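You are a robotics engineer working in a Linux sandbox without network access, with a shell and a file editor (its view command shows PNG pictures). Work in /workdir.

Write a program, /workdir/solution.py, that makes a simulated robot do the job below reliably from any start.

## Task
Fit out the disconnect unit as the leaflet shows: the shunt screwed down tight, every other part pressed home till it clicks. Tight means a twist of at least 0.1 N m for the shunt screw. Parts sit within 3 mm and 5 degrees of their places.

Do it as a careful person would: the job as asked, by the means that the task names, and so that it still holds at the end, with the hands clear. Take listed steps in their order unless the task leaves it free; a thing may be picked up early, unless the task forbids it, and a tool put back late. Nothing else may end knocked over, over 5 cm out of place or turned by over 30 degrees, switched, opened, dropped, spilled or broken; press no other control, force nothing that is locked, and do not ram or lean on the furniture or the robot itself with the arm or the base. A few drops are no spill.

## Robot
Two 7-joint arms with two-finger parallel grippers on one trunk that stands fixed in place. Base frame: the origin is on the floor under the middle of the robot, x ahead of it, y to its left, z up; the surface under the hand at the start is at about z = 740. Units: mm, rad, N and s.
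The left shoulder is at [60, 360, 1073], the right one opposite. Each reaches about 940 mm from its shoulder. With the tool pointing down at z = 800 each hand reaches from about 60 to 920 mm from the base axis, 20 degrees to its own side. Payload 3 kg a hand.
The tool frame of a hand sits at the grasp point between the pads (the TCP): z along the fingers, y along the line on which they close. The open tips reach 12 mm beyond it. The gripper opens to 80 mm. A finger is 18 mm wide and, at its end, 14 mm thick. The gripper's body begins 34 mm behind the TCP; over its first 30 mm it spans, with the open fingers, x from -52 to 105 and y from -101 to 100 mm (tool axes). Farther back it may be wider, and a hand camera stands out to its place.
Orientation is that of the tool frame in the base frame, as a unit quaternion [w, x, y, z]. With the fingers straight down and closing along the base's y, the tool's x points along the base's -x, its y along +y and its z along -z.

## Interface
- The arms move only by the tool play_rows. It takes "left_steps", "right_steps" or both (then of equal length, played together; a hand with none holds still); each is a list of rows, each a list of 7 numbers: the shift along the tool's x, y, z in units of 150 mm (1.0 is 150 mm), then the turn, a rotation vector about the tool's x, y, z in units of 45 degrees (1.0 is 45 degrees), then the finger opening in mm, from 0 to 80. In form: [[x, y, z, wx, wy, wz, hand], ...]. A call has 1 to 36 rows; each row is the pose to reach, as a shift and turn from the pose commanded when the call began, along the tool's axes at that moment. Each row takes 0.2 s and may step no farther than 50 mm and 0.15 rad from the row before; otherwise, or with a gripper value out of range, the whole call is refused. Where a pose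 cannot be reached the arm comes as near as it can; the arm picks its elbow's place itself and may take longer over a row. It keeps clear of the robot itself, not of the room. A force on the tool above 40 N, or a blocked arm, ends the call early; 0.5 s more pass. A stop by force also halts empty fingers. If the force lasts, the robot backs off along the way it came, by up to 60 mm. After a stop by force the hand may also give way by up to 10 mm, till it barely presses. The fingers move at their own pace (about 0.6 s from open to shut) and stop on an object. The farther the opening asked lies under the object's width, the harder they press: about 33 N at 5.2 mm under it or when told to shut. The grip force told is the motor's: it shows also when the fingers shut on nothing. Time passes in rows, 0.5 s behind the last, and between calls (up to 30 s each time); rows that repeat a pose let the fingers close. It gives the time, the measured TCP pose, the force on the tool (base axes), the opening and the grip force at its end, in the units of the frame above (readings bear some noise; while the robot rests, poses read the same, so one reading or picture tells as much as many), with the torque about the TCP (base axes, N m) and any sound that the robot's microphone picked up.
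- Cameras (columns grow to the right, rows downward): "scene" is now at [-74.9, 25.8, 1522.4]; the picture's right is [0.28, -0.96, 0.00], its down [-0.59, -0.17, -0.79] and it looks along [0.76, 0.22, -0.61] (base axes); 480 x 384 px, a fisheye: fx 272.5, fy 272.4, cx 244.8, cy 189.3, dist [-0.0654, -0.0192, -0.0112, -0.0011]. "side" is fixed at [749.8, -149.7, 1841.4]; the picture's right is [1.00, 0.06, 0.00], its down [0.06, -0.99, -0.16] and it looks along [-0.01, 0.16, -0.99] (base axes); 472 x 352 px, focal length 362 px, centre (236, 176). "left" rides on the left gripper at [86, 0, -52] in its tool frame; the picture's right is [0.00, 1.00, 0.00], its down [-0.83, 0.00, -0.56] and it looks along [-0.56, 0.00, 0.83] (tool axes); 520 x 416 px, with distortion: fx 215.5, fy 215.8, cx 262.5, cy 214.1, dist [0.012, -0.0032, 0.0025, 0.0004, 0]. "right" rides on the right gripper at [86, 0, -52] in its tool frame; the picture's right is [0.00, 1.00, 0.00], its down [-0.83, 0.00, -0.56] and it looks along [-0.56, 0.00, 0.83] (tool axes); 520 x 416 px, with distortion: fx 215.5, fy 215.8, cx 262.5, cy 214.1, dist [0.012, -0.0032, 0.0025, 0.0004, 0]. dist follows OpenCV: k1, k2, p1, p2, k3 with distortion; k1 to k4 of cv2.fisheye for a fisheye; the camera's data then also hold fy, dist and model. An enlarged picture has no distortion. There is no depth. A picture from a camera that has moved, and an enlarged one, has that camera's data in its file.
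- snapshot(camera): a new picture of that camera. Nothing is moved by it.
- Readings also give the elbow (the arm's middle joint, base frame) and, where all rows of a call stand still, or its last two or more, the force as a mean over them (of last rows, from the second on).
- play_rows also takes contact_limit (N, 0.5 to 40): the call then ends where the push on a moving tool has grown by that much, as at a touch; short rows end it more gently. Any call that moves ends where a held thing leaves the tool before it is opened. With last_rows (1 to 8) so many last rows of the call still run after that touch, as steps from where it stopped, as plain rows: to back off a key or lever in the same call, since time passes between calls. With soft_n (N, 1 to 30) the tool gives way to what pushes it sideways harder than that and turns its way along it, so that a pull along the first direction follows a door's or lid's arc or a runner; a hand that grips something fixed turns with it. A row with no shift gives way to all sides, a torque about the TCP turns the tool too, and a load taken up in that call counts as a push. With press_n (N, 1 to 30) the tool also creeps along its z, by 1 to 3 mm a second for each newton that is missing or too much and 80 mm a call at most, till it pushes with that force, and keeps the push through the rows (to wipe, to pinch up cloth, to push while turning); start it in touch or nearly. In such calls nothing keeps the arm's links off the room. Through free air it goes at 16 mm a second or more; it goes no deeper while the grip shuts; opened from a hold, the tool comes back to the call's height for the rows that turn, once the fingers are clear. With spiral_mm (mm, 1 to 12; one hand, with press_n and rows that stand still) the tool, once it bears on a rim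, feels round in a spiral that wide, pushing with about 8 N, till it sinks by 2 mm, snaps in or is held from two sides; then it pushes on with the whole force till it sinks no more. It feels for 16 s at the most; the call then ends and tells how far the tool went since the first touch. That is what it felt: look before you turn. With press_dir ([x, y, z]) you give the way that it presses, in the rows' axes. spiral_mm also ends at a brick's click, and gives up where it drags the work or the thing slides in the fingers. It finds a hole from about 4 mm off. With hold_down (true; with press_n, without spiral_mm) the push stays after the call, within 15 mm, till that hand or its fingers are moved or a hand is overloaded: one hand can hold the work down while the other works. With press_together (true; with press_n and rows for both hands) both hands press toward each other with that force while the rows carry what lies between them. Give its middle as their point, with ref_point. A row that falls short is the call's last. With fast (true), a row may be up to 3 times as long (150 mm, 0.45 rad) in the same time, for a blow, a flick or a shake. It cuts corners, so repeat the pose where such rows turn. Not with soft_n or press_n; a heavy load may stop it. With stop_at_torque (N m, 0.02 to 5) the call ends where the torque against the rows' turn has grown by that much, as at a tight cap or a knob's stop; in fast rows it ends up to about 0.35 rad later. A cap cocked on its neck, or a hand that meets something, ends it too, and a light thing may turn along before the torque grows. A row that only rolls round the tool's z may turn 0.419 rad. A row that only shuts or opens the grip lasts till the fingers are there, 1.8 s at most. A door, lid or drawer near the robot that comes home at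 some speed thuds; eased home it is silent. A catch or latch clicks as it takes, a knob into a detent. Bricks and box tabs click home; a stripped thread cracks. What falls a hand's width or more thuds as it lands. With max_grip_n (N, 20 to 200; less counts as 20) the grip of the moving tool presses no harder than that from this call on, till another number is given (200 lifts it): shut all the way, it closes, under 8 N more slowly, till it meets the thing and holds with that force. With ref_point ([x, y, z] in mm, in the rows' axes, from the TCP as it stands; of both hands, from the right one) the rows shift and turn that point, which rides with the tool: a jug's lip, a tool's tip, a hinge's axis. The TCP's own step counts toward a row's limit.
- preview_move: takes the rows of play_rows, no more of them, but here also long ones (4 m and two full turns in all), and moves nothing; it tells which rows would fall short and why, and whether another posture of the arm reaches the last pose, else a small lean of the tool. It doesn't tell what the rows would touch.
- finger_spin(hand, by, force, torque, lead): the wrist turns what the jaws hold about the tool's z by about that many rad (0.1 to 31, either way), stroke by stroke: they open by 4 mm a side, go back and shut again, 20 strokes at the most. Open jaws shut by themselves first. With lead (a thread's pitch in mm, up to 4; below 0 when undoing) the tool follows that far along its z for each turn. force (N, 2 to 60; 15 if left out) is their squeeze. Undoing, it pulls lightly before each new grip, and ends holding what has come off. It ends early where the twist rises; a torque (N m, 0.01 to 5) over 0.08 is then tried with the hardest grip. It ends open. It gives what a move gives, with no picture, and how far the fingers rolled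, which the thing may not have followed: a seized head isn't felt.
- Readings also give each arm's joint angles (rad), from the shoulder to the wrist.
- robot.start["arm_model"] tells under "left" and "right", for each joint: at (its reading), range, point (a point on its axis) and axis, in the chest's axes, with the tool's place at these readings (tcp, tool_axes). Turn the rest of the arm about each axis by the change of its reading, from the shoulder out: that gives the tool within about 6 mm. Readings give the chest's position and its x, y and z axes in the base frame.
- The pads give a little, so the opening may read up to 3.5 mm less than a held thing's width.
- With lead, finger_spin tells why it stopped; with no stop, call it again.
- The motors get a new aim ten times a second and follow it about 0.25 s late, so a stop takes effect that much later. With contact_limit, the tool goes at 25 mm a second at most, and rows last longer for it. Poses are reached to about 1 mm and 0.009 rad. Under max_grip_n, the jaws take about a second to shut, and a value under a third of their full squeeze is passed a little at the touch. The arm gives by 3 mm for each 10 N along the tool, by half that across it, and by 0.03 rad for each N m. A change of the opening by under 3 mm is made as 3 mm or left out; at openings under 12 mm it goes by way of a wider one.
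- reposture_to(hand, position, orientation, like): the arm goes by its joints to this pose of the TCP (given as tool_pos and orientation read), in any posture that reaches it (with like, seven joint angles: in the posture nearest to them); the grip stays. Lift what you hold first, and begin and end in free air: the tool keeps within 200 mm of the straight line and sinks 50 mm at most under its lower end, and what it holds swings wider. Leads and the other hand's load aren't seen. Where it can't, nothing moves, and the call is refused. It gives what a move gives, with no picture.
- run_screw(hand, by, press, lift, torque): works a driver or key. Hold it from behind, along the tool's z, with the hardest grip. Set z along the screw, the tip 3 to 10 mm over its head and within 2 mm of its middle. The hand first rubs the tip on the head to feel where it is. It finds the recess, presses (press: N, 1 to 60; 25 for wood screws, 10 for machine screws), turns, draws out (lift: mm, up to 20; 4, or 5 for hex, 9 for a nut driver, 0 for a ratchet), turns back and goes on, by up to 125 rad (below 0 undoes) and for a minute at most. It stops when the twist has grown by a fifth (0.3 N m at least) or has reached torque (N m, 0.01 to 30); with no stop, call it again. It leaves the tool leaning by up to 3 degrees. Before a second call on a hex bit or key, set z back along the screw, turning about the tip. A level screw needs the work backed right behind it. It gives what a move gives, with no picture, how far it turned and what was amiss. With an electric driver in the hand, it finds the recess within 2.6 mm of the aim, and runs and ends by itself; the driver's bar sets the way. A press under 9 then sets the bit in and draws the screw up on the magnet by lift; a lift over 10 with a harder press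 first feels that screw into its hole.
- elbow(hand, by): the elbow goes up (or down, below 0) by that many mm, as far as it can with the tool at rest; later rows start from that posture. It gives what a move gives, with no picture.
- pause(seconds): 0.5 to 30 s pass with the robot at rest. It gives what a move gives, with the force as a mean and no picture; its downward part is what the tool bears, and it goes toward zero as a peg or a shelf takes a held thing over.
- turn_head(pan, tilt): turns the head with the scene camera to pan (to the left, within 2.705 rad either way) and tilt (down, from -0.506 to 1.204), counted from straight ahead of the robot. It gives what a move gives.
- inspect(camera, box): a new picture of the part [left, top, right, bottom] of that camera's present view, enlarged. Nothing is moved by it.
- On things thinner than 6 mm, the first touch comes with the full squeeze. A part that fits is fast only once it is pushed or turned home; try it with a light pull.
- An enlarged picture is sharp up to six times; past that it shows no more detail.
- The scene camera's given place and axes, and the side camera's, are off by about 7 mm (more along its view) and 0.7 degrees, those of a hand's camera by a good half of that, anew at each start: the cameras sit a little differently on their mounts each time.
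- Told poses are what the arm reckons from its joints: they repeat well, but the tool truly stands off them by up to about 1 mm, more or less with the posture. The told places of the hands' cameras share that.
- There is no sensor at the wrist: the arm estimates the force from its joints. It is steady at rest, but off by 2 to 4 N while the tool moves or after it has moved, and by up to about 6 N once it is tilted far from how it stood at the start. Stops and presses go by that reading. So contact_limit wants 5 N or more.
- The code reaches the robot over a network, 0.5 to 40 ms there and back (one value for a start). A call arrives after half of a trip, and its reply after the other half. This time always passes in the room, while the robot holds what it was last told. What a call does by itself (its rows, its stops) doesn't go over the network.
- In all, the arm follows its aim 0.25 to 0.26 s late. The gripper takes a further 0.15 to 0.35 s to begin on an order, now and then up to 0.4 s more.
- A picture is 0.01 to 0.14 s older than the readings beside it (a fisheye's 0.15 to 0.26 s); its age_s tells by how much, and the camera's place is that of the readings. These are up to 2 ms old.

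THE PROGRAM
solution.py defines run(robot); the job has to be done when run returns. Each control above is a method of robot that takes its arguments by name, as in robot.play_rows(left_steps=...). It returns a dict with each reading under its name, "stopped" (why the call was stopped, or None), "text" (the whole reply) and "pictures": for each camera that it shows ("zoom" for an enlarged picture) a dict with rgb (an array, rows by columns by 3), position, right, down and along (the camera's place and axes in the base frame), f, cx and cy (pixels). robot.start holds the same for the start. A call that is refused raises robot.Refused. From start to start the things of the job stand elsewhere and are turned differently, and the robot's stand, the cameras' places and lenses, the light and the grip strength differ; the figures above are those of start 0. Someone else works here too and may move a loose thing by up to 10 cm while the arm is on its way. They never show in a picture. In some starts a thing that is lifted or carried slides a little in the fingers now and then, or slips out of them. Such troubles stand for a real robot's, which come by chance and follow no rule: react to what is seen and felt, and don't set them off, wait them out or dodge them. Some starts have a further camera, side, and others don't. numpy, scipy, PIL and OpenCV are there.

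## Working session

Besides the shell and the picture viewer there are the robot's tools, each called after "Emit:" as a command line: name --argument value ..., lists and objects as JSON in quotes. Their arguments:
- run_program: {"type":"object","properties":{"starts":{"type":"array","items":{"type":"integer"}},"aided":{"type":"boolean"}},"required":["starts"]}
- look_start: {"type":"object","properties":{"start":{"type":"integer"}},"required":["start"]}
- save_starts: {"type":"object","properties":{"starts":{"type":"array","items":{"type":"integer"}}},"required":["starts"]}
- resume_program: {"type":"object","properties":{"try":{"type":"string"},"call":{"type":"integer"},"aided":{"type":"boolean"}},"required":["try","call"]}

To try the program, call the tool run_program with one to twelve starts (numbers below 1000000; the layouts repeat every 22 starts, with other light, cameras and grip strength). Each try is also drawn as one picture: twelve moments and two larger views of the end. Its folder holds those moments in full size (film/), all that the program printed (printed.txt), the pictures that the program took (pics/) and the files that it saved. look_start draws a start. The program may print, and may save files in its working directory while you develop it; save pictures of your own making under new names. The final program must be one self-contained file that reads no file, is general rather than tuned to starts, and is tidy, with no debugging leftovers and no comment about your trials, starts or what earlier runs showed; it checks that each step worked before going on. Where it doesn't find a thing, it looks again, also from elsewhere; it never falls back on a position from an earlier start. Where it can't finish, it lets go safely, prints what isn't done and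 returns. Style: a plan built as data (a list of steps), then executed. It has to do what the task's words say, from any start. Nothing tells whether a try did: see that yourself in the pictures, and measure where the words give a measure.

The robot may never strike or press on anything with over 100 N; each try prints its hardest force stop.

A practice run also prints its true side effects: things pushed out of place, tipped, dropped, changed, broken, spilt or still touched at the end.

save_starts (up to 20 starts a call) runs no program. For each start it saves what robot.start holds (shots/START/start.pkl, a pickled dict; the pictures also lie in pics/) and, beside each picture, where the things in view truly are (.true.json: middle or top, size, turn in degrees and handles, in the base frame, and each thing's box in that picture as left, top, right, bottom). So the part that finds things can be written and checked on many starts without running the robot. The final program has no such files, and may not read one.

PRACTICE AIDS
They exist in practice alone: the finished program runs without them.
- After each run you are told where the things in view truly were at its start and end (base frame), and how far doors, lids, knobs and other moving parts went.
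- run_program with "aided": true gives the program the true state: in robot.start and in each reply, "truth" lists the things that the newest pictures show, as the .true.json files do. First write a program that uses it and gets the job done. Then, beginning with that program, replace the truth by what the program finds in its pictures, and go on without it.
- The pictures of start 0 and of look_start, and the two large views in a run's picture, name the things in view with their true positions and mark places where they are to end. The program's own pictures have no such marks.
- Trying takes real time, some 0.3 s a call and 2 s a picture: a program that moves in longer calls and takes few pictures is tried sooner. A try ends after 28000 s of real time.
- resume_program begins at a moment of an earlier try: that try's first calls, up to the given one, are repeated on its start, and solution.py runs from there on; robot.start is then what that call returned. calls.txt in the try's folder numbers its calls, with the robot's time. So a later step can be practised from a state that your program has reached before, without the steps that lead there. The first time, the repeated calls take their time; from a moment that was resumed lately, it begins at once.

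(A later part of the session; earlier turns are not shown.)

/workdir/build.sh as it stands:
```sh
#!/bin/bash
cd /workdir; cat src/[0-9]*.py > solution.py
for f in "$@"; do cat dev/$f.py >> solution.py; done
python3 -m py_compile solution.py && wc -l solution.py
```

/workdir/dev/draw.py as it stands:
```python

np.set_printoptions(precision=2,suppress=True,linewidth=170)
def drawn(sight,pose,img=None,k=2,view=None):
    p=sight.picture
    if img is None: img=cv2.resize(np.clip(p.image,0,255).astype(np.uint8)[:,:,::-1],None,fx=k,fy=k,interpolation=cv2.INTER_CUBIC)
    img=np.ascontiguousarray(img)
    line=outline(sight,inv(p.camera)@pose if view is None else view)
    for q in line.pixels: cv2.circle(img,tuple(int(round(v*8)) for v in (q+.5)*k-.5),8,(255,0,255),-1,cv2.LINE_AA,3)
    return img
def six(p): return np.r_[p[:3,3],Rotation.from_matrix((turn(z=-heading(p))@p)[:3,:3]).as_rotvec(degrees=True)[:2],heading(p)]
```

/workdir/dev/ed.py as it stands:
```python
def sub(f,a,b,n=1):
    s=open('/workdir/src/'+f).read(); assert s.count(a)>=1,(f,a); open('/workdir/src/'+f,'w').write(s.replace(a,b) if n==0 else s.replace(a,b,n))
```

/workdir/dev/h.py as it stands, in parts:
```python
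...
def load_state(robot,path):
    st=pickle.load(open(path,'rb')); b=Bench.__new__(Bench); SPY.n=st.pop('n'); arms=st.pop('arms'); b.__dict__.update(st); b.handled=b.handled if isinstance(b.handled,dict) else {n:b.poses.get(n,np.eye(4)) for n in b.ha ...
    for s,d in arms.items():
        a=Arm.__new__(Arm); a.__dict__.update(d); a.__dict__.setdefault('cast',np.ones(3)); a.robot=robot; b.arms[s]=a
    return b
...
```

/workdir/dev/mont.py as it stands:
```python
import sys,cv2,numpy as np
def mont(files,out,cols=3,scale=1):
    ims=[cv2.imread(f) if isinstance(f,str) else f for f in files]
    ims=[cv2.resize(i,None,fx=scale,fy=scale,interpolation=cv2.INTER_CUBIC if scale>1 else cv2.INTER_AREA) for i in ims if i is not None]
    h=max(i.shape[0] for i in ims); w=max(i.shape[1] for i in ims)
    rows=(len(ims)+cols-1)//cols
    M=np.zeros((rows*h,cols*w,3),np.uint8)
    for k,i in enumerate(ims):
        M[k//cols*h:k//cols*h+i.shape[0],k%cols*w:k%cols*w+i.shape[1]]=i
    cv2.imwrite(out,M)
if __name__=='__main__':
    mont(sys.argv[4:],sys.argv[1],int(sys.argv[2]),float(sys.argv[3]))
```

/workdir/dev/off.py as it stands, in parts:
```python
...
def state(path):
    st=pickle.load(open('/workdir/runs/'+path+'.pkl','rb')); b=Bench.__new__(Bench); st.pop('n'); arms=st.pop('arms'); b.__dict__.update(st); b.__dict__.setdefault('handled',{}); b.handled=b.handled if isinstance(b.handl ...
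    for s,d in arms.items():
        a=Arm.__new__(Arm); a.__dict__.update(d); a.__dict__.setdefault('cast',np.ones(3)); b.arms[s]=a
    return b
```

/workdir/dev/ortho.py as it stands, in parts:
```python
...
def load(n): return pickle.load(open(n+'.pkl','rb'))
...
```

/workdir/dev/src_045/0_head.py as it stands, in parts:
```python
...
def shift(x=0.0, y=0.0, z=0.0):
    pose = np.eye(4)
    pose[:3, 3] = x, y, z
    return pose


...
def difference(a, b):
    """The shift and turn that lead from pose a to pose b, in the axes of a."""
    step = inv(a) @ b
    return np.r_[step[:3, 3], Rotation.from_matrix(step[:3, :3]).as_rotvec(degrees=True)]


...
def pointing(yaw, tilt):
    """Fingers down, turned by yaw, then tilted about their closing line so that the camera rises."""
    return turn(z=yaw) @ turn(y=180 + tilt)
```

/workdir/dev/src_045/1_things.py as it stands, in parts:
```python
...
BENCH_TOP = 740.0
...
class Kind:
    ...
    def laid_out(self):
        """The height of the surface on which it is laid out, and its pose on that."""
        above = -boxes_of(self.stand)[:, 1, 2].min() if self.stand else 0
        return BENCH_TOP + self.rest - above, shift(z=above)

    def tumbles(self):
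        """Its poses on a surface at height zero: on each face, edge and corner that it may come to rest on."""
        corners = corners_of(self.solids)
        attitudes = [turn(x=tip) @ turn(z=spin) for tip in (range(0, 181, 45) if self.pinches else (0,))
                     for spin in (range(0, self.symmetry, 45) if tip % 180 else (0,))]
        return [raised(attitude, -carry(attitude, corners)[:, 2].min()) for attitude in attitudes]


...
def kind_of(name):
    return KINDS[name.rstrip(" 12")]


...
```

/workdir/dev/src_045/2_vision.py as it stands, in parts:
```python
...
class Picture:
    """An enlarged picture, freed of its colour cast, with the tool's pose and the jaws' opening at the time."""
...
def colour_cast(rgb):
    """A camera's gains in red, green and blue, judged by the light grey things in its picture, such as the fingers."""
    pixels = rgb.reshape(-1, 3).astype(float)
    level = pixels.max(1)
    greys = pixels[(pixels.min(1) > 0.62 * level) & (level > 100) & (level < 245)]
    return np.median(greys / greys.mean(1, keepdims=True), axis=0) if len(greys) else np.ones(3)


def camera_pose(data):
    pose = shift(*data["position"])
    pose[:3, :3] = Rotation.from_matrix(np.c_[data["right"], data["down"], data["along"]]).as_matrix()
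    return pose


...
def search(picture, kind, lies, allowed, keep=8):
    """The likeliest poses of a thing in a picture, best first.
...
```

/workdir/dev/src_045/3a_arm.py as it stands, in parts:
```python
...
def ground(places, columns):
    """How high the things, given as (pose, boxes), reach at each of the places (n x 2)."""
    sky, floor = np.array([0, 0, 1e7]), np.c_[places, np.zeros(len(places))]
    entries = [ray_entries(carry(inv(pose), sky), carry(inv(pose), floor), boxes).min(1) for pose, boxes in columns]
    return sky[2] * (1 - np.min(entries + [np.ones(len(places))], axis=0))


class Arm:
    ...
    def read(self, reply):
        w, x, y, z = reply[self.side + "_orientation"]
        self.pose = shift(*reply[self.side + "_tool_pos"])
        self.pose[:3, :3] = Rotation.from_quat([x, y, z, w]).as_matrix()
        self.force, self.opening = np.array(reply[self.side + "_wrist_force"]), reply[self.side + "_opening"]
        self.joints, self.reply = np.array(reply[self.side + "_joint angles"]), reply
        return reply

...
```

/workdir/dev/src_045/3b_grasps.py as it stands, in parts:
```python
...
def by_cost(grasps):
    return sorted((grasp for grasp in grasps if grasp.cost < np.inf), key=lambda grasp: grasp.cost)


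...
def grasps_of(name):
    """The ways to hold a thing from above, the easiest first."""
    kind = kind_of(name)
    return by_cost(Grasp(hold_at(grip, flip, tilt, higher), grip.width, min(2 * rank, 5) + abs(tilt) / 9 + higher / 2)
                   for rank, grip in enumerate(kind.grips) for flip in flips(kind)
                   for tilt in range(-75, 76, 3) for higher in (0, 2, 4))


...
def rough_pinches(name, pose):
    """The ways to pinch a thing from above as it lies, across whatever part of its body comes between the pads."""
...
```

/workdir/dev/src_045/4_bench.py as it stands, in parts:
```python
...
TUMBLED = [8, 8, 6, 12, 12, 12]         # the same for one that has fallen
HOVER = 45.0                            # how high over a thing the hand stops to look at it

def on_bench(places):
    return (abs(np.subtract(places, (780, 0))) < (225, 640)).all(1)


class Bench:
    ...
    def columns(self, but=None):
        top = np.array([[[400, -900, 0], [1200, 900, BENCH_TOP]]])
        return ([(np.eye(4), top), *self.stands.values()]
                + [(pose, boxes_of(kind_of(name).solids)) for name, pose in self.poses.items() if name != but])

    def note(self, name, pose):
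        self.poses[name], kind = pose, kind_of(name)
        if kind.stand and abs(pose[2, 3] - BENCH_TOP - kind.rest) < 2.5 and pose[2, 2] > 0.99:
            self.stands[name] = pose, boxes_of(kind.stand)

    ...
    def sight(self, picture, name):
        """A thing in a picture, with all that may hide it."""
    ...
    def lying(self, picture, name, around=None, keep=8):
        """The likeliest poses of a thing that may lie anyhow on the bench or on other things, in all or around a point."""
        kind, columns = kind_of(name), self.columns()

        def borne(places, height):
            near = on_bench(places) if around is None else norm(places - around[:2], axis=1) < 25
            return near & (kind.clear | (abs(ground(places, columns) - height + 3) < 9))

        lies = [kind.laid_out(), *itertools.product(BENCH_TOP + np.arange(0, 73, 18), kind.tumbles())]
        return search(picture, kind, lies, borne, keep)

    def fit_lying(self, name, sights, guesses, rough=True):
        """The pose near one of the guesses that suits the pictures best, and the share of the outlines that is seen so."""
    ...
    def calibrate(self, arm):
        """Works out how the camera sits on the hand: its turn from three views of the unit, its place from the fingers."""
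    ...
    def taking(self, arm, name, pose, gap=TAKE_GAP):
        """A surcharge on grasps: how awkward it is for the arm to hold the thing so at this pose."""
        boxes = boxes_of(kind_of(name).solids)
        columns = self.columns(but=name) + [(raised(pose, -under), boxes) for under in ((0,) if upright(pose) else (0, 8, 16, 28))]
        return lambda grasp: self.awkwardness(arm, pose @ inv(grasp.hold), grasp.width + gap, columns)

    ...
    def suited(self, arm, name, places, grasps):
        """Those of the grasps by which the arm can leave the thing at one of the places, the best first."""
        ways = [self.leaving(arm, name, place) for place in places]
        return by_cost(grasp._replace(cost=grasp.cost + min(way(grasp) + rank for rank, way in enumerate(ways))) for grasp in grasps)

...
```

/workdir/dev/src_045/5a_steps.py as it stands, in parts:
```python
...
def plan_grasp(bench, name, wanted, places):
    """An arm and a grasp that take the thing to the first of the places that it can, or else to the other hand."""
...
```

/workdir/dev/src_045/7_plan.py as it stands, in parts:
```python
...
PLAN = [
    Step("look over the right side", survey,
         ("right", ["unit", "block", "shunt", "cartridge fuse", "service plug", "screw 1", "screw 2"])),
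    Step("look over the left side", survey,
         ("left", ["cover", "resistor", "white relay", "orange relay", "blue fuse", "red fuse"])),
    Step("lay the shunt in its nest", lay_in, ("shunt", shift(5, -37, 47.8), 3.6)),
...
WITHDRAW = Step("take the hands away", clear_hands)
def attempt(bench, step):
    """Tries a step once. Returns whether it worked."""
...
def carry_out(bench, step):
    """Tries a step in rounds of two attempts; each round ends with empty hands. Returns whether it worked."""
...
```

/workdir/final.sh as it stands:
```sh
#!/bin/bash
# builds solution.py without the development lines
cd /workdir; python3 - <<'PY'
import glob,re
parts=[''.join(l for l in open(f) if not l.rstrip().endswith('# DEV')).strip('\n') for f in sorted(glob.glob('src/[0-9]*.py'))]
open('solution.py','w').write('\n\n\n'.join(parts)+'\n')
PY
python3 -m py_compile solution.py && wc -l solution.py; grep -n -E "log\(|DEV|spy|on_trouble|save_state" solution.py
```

```bash
cd /workdir && cat > dev/o70.py <<'E'
exec(open('/workdir/dev/off.py').read())
from PIL import Image
R='/workdir/runs/050_start254/pics'
def raw(n,kind='zoom'):
    d=json.load(open(f'{R}/{n:03d}_{kind}.json')); d['rgb']=np.array(Image.open(f'{R}/{n:03d}_{kind}.png').convert('RGB')); return d
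def pic(n,arm,opening=80):
    d=raw(n); arm.pose=camera_pose(d)@inv(arm.told_mount); arm.opening=opening; return Picture(d,arm)
def build():
    b=state('043_start232/state_15')
    full=dict(b.poses); b.poses={'unit':full['unit']}
    for side,ns in (('right',(28,30,33)),('left',(46,49,51))):
        arm=b.arms[side]; d=raw(0,side); arm.cast=colour_cast(d['rgb']); arm.lens={**arm.lens,**d}; arm.mount=arm.told_mount
        it=iter(zip(ns,(30,55,76))); b.travel=lambda a,g:None
        arm.look=lambda arm=arm,it=it:(lambda n,o:pic(n,arm,o))(*next(it))
        b.calibrate(arm); del arm.look; del b.travel
        print(side,difference(arm.told_mount,arm.mount).round(2),six(b.poses['unit']).round(1))
        arm.pose=arm.aim=shift(720,470*arm.sign,1070)@pointing(-90*arm.sign,0)
    b.poses={**full,'unit':b.poses['unit']}
    b.poses.pop('service plug',None); b.handled['service plug']=shift(765,-138,860); b.fallen=set(); b.balked=[]
    return b
if __name__=='__main__':
    b=build(); print(list(b.poses)); arm=b.arms['right']; name='service plug'; kind=kind_of(name); cols=b.columns()
    print('ground',ground(np.array([[790.,-115]]),cols))
    def lying(picture,heights,around=None,keep=8):
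        def borne(places,height):
            near=on_bench(places) if around is None else norm(places-around[:2],axis=1)<25
            return near&(abs(ground(places,cols)-height+3)<9)
        return search(picture,kind,[kind.laid_out(),*itertools.product(BENCH_TOP+np.array(heights),kind.tumbles())],borne,keep)
    ims=[]
    for n in (465,472):
        p=pic(n,arm)
        for hs in ((0,18,36,54,72),(0,18,36,54,72,82)):
            t=time.time(); g=lying(p,hs); s=b.sight(p,name)
            pose,share=b.fit_lying(name,[s],g) if g else (np.eye(4),0)
            print(n,hs[-1],len(g),six(pose).round(0),round(share,2),round(time.time()-t),'s'); ims.append(drawn(s,pose,k=1))
    mont(ims,'/tmp/m.png',4,0.75)
E
timeout 500 python3 dev/o70.py
```

```text
right [-1.06  1.78  2.51  0.33  0.4   0.  ] [770.9 -50.9 741.3   0.    0.1 -90.3]
left [ 2.71 -0.05  9.76  0.06 -0.29 -0.17] [770.6 -51.  741.5   0.1   0.1 -90. ]
['unit', 'block', 'shunt', 'screw 1', 'screw 2', 'driver', 'resistor', 'cartridge fuse', 'white relay', 'orange relay', 'blue fuse', 'red fuse', 'cover']
ground [818.69]
465 72 8 [ 713. -140.  792.   11. -147.  -30.] 0.42 4 s
465 82 8 [ 775. -125.  838.    2.  -55. -106.] 0.79 19 s
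472 72 8 [841. -45. 768.  -2.   3. 170.] 0.45 14 s
472 82 8 [ 775. -125.  836.    1.  -55. -107.] 0.83 26 s
```

```bash
cd /workdir && python3 - <<'E'
import sys; sys.path.insert(0,'dev')
from ed import sub
sub('4_bench.py','BENCH_TOP + np.arange(0, 73, 18), kind.tumbles()','BENCH_TOP + LEDGES, kind.tumbles()')
sub('4_bench.py','''HOVER = 45.0 ''','''LEDGES = np.array([0, 18, 36, 54, 70, 82])      # heights at which a fallen thing may lie, from the bench to the cover's top
HOVER = 45.0 ''')
E
sed -n 1,12p src/4_bench.py | cut -c1-140; sed -n '408,430p' runs/050_start254/calls.txt | tr '\n' ';'; echo; cat > dev/o71.py <<'E'
__name__='x'
exec(open('/workdir/dev/o70.py').read())
b=build(); name='service plug'; arm=b.arms['right']; kind=kind_of(name)
ps=[pic(n,arm) for n in (465,472)]; ss=[b.sight(p,name) for p in ps]
g=b.lying(ps[0],name); pose,share=b.fit_lying(name,ss,g); print(six(pose).round(1),share)
arm.pose=arm.aim
st={k:v for k,v in b.__dict__.items() if k not in('robot','arms')}
st['arms']={s:{k:v for k,v in a.__dict__.items() if k!='robot'} for s,a in b.arms.items()}; st['n']=0
pickle.dump(st,open('/workdir/dev/state_254.pkl','wb'))
b.note(name,pose); b.fallen.add(name)
places=[b.poses['unit']@shift(84,0,82)]
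wanted=functools.cache(lambda a:b.suited(a,name,places,grasps_of(name)[::3]))
t=time.time(); a,gr=plan_grasp(b,name,wanted,places); print(a and a.side,gr and (six(pose@inv(gr.hold)).round(0),gr.width,gr.cost),round(time.time()-t))
for a in b.arms.values():
    there=b.taking(a,name,pose); r=by_cost(x._replace(cost=x.cost+there(x)) for x in rough_pinches(name,pose)); print('rough',a.side,len(r),r and (six(pose@inv(r[0].hold)).round(0),round(r[0].width),round(r[0].cost,1)))
E
timeout 500 python3 dev/o71.py; ls dev/t*.py; tail -12 dev/t8.py | cut -c1-200
```

```text
# ---------------------------------------------------------------- the bench

# Where a hand's camera looks for things: the point (y counts to the hand's own side), its distance, yaw and tilt.
LOOKOUTS = [((700, 230), 370, 180, 38), ((920, 380), 470, 180, 60), ((800, 60), 340, 180, 34), ((760, 400), 350, 150, 34),
            ((720, 200), 400, 0, 0), ((600, 100), 340, 90, 20), ((600, 400), 340, 90, 20)]
ON_BENCH = [4, 4, 0.6, 0.2, 0.2, 4]     # how far a thing that stands upright may be from where it is thought to be
TUMBLED = [8, 8, 6, 12, 12, 12]         # the same for one that has fallen
LEDGES = np.array([0, 18, 36, 54, 70, 82])      # heights at which a fallen thing may lie, from the bench to the cover's top
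HOVER = 45.0                            # how high over a thing the hand stops to look at it


def on_bench(places):
408 726.5 s play_rows;409 726.5 s inspect;410 727.4 s play_rows;411 729.3 s play_rows;412 730.6 s play_rows;413 732.4 s play_rows;414 733.3 s play_rows;415 733.3 s inspect;416 735.6 s play_rows;417 735.6 s inspect;418 740.7 s play_rows;419 741.8 s play_rows;420 743.0 s play_rows;421 743.0 s preview_move;422 743.0 s preview_move;423 744.3 s play_rows;424 744.3 s inspect;425 748.0 s inspect;426 753.3 s inspect;427 758.5 s inspect;428 761.1 s inspect;429 771.2 s play_rows;430 771.2 s inspect;
right [-1.06  1.78  2.51  0.33  0.4   0.  ] [770.9 -50.9 741.3   0.    0.1 -90.3]
left [ 2.71 -0.05  9.76  0.06 -0.29 -0.17] [770.6 -51.  741.5   0.1   0.1 -90. ]
[ 774.4 -125.   836.1   -0.   -55.8 -106.7] 0.8271676973592504
right (array([ 780., -105.,  852.,    0., -175.,   73.]), 46, np.float64(9.206066289223914)) 2
rough left 31 (array([ 765., -113.,  856.,    0., -145.,  165.]), 37, np.float64(3.1))
rough right 754 (array([ 775., -122.,  850.,    0.,  180.,   75.]), 56, np.float64(1.3))
dev/t1.py
dev/t2.py
dev/t3.py
dev/t4.py
dev/t5.py
dev/t6.py
dev/t7.py
dev/t8.py
dev/t9.py
dev/t_gather.py
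    return _look(bench,arm,stay)
def run(robot):
    global RNG
    RNG=np.random.default_rng(int(robot.start['pictures']['scene']['rgb'].astype(int).sum())+int(open('/workdir/dev/seed.txt').read()))
    robot=spy(robot,False); bench=Bench(robot); failed=[]
    for number,step in enumerate(PLAN):
        t=time.time()
        if step.action in (tighten,return_driver) and 'driver' not in DROPS: continue
        if 'driver' in DROPS and number>7: break
        if not carry_out(bench,step): failed.append(step.task)
        log('TOOK',round(time.time()-t)); save_state(bench,str(number))
    print('FAILED',failed); carry_out(bench,WITHDRAW)
```

```bash
cd /workdir && cat > dev/t10.py <<'E'
def run(robot):
    robot=spy(robot,False); bench=load_state(robot,'/workdir/dev/state_254.pkl')
    for arm in bench.arms.values():
        arm.read(robot.start); arm.aim=arm.pose; arm.held=None; arm.jaws=float(arm.opening)
    ok=attempt(bench,PLAN[-1]) or attempt(bench,PLAN[-1])
    print('plug',ok); carry_out(bench,WITHDRAW)
E
./build.sh draw h snap t10
```

```text
1945 solution.py
```

Emit:
resume_program --try "050_start254" --call 420

```text
start 254: the program ran to its end; ended at 847 s after 38 calls; force stops 0; side effects: none; picture: runs/051_start254/film.png
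truly, at the start (base frame, mm): copper shunt middle [898.0, -273.0, 750.0], turned -70.0 degrees; shunt screw middle [638.0, -287.0, 762.0], turned -77.0 degrees; shunt screw middle [645.0, -316.0, 762.0], turned -77.0 degrees; cartridge fuse middle [625.0, -226.0, 771.0], turned -77.0 degrees; precharge resistor middle [631.0, 78.0, 761.0], turned -101.0 degrees; precharge relay middle [667.0, 261.0, 765.0], turned -101.0 degrees; heater relay middle [657.0, 212.0, 765.0], turned -101.0 degrees; large blade fuse middle [648.0, 164.0, 763.0], turned -101.0 degrees; large blade fuse middle [641.0, 131.0, 763.0], turned -101.0 degrees; clear cover middle [796.0, 235.0, 776.0], turned -79.0 degrees; service plug middle [655.0, -361.0, 771.0], turned -77.0 degrees; fuse holder middle [638.0, -287.0, 755.0], turned -77.0 degrees; relay holder middle [648.0, 164.0, 749.0], turned -101.0 degrees; electric cross screwdriver middle [855.0, -410.0, 899.0], turned -114.0 degrees; way bar (green end pushed in: it drives in; red: o middle [850.0, -408.0, 848.0], slid to 5.0 (shut -5.0, open 5.0); electric cross screwdriver shaft middle [855.0, -410.0, 795.0], turned to -0.0 degrees (shut 0.0, open 360.0)
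truly, at the end (base frame, mm): copper shunt middle [733.0, -55.0, 797.0], turned -90.0 degrees; shunt screw middle [733.0, -29.0, 791.0], turned -133.0 degrees; shunt screw middle [733.0, -81.0, 791.0], turned -164.0 degrees; cartridge fuse middle [770.0, -60.0, 793.0], turned -90.0 degrees; precharge resistor middle [807.0, -75.0, 790.0], turned 90.0 degrees; precharge relay middle [800.0, 38.0, 796.0], turned -90.0 degrees; heater relay middle [800.0, -8.0, 796.0], turned -90.0 degrees; large blade fuse middle [742.0, 42.0, 793.0], turned -90.0 degrees; large blade fuse middle [742.0, 12.0, 793.0], turned -90.0 degrees; clear cover middle [770.0, -50.0, 806.0], turned -90.0 degrees; service plug middle [770.0, -134.0, 826.0], turned -91.0 degrees; electric cross screwdriver middle [852.0, -410.0, 899.0], turned -114.0 degrees; way bar (green end pushed in: it drives in; red: o middle [849.0, -408.0, 848.0], slid to 5.0 (shut -5.0, open 5.0); electric cross screwdriver shaft middle [855.0, -411.0, 795.0], turned to -3847.8 degrees (shut 0.0, open 360.0); tool block middle [855.0, -410.0, 775.0], turned -114.0 degrees; fuse holder middle [638.0, -287.0, 755.0], turned -78.0 degrees
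truly, parts that move: way bar (green end pushed in: it drives in; red: o slides from -5 (shut) to 5 (open) mm: 5 at the start, 5 to 5 on the way, 5 at the end; electric cross screwdriver shaft turns from 0 (shut) to 360 (open) degrees: -0 at the start, -3847.8 to -0 on the way, -3847.8 at the end
plug True
```

```bash
cd /workdir && cp dev/final_046.py solution.py; D=$(ls -d runs/051_* | head -1); grep -v "^joints\|^preview" $D/trace.txt | cut -c1-170 | head -90
```

```text
== press the service plug home
  [3] 744.3 play_rows r  p[770.3, -136.9, 934.9] F[-0.6, -0.3, 1.3] o80.0 g0.0 
lead service plug [ 774.27 -123.99  838.77    0.83  -54.43 -106.47] 0.78 k001
  [7] 774.6 play_rows r  p[758.3, -106.2, 939.2] F[1.0, 2.0, 1.3] o80.0 g0.2 
  [10] 788.5 play_rows r  p[778.4, -108.9, 941.1] F[-0.5, 0.6, 1.6] o80.0 g0.1 
fallen service plug [ 772.95 -124.35  835.43    0.1    55.86   73.41] 0.72 k002
fallen service plug [ 772.95 -124.35  835.43    0.1    55.86   73.41] 0.72 k003
  [12] 805.6 play_rows r  p[778.9, -104.6, 896.2] F[0.2, 1.3, 0.7] o55.0 g0.1 
measured service plug [ 0.67  0.15  0.28 -0.07 -2.12  0.38] 0.62 k004
seen service plug [ 0.67  0.15  0.28 -0.07 -2.12  0.38] tool [ 778.8  -104.22  851.8     0.03 -174.26   73.69] 46
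  [14] 806.8 play_rows r  p[778.7, -104.1, 876.1] F[1.5, 0.8, 1.0] o55.0 g0.1 
  [15] 808.7 play_rows r {'contact_limit': 10} p[778.5, -104.5, 851.5] F[0.5, 0.7, 1.8] o55.0 g0.0 
  [16] 810.5 play_rows r  p[778.5, -104.6, 851.5] F[0.3, 0.7, 1.7] o46.0 g40.9 
  [17] 812.3 play_rows r {'contact_limit': 12} p[778.8, -104.6, 879.1] F[0.3, -0.1, -1.8] o46.0 g40.9 
  [18] 813.2 play_rows r  p[779.1, -104.4, 908.9] F[0.6, 0.2, -0.9] o46.0 g40.7 
in hand service plug [-0.4   0.3  -0.12  0.12  1.31 -0.07] 0.69 k005
  [20] 816.5 play_rows r  p[779.3, -104.3, 909.3] F[0.7, -0.2, -0.8] o46.0 g41.2 
in hand service plug [-0.4   0.3  -0.12  0.11  1.32 -0.07] 0.7 k006
  [22] 821.7 play_rows r  p[770.6, -137.1, 896.6] F[1.2, -1.0, 0.3] o46.0 g41.4 
in hand service plug [ 0.    0.05  0.1   0.01  0.45 -0.08] 0.74 k007
  [24] 824.3 play_rows r  p[770.5, -136.6, 896.5] F[1.2, -1.0, 0.4] o46.0 g40.8 
unit [-0.86 -0.7  -0.66 -0.    0.   -0.11] 0.72 k008
  [26] 825.3 play_rows r  p[770.1, -136.7, 874.6] F[-0.7, -1.0, 1.3] o46.0 g41.0 
  [27] 826.0 play_rows r  p[769.8, -135.3, 874.5] F[-0.8, -1.7, 0.8] o46.0 g40.6 
  [28] 826.7 play_rows r  p[769.8, -135.4, 874.5] F[-0.8, -1.7, 0.9] o46.0 g41.1 
  [29] 827.4 play_rows r  p[769.2, -136.6, 874.7] F[0.2, -1.8, 0.9] o46.0 g41.2 
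  [30] 829.6 play_rows r {'contact_limit': 6} p[769.8, -135.9, 860.9] F[1.7, -0.2, 2.1] o46.0 g41.0 stopped in row 8 (right hand): the force on the tool changed by as muc
lowered [ 0.07  0.1  12.69] [ 1.7 -0.2  2.1]
  [31] 833.3 play_rows r {'press_n': 12, 'press_dir': [0.79, 0.18, 0.59]} p[769.3, -136.4, 855.1] F[5.7, 1.1, 10.4] o46.0 g41.2 
pressed service plug 12 {} [-0.19 -0.32  6.89] [ 5.7  1.1 10.4] False
  [32] 837.0 play_rows r {'press_n': 24, 'press_dir': [0.79, 0.19, 0.59]} p[769.1, -136.6, 848.1] F[10.4, 4.6, 21.0] o46.0 g40.9 heard: snap
pressed service plug 24 {} [-0.19 -0.48 -0.11] [10.4  4.6 21. ] True
  [33] 839.8 play_rows r {'press_n': 2.9, 'press_dir': [0.79, 0.2, 0.58]} p[769.2, -136.6, 848.1] F[10.5, 3.3, -1.7] o46.0 g40.6 
  [34] 841.3 play_rows r  p[769.2, -136.5, 848.1] F[0.3, -0.1, 2.1] o51.1 g0.1 
  [35] 842.4 play_rows r  p[767.0, -137.2, 868.4] F[1.4, -0.7, 1.0] o51.1 g0.1 
  [36] 843.1 play_rows r  p[767.4, -136.7, 893.2] F[1.6, -0.8, 2.1] o51.1 g0.1 
  [37] 843.9 play_rows r  p[769.8, -137.2, 893.1] F[0.7, -1.3, 2.2] o51.1 g0.1 
== take the hands away
  [38] 847.2 play_rows r  p[719.7, -470.8, 1069.1] F[0.7, 0.8, 0.4] o51.1 g0.1 
```

```bash
cd /workdir && ./final.sh && cp solution.py dev/final_052.py && diff dev/final_046.py solution.py; grep -c "log(\|DEV\|spy\|pickle" solution.py; md5sum solution.py
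```

```text
1851 solution.py
0
8fdaba93fee3de6ca8dc6243596a9c72  solution.py
```

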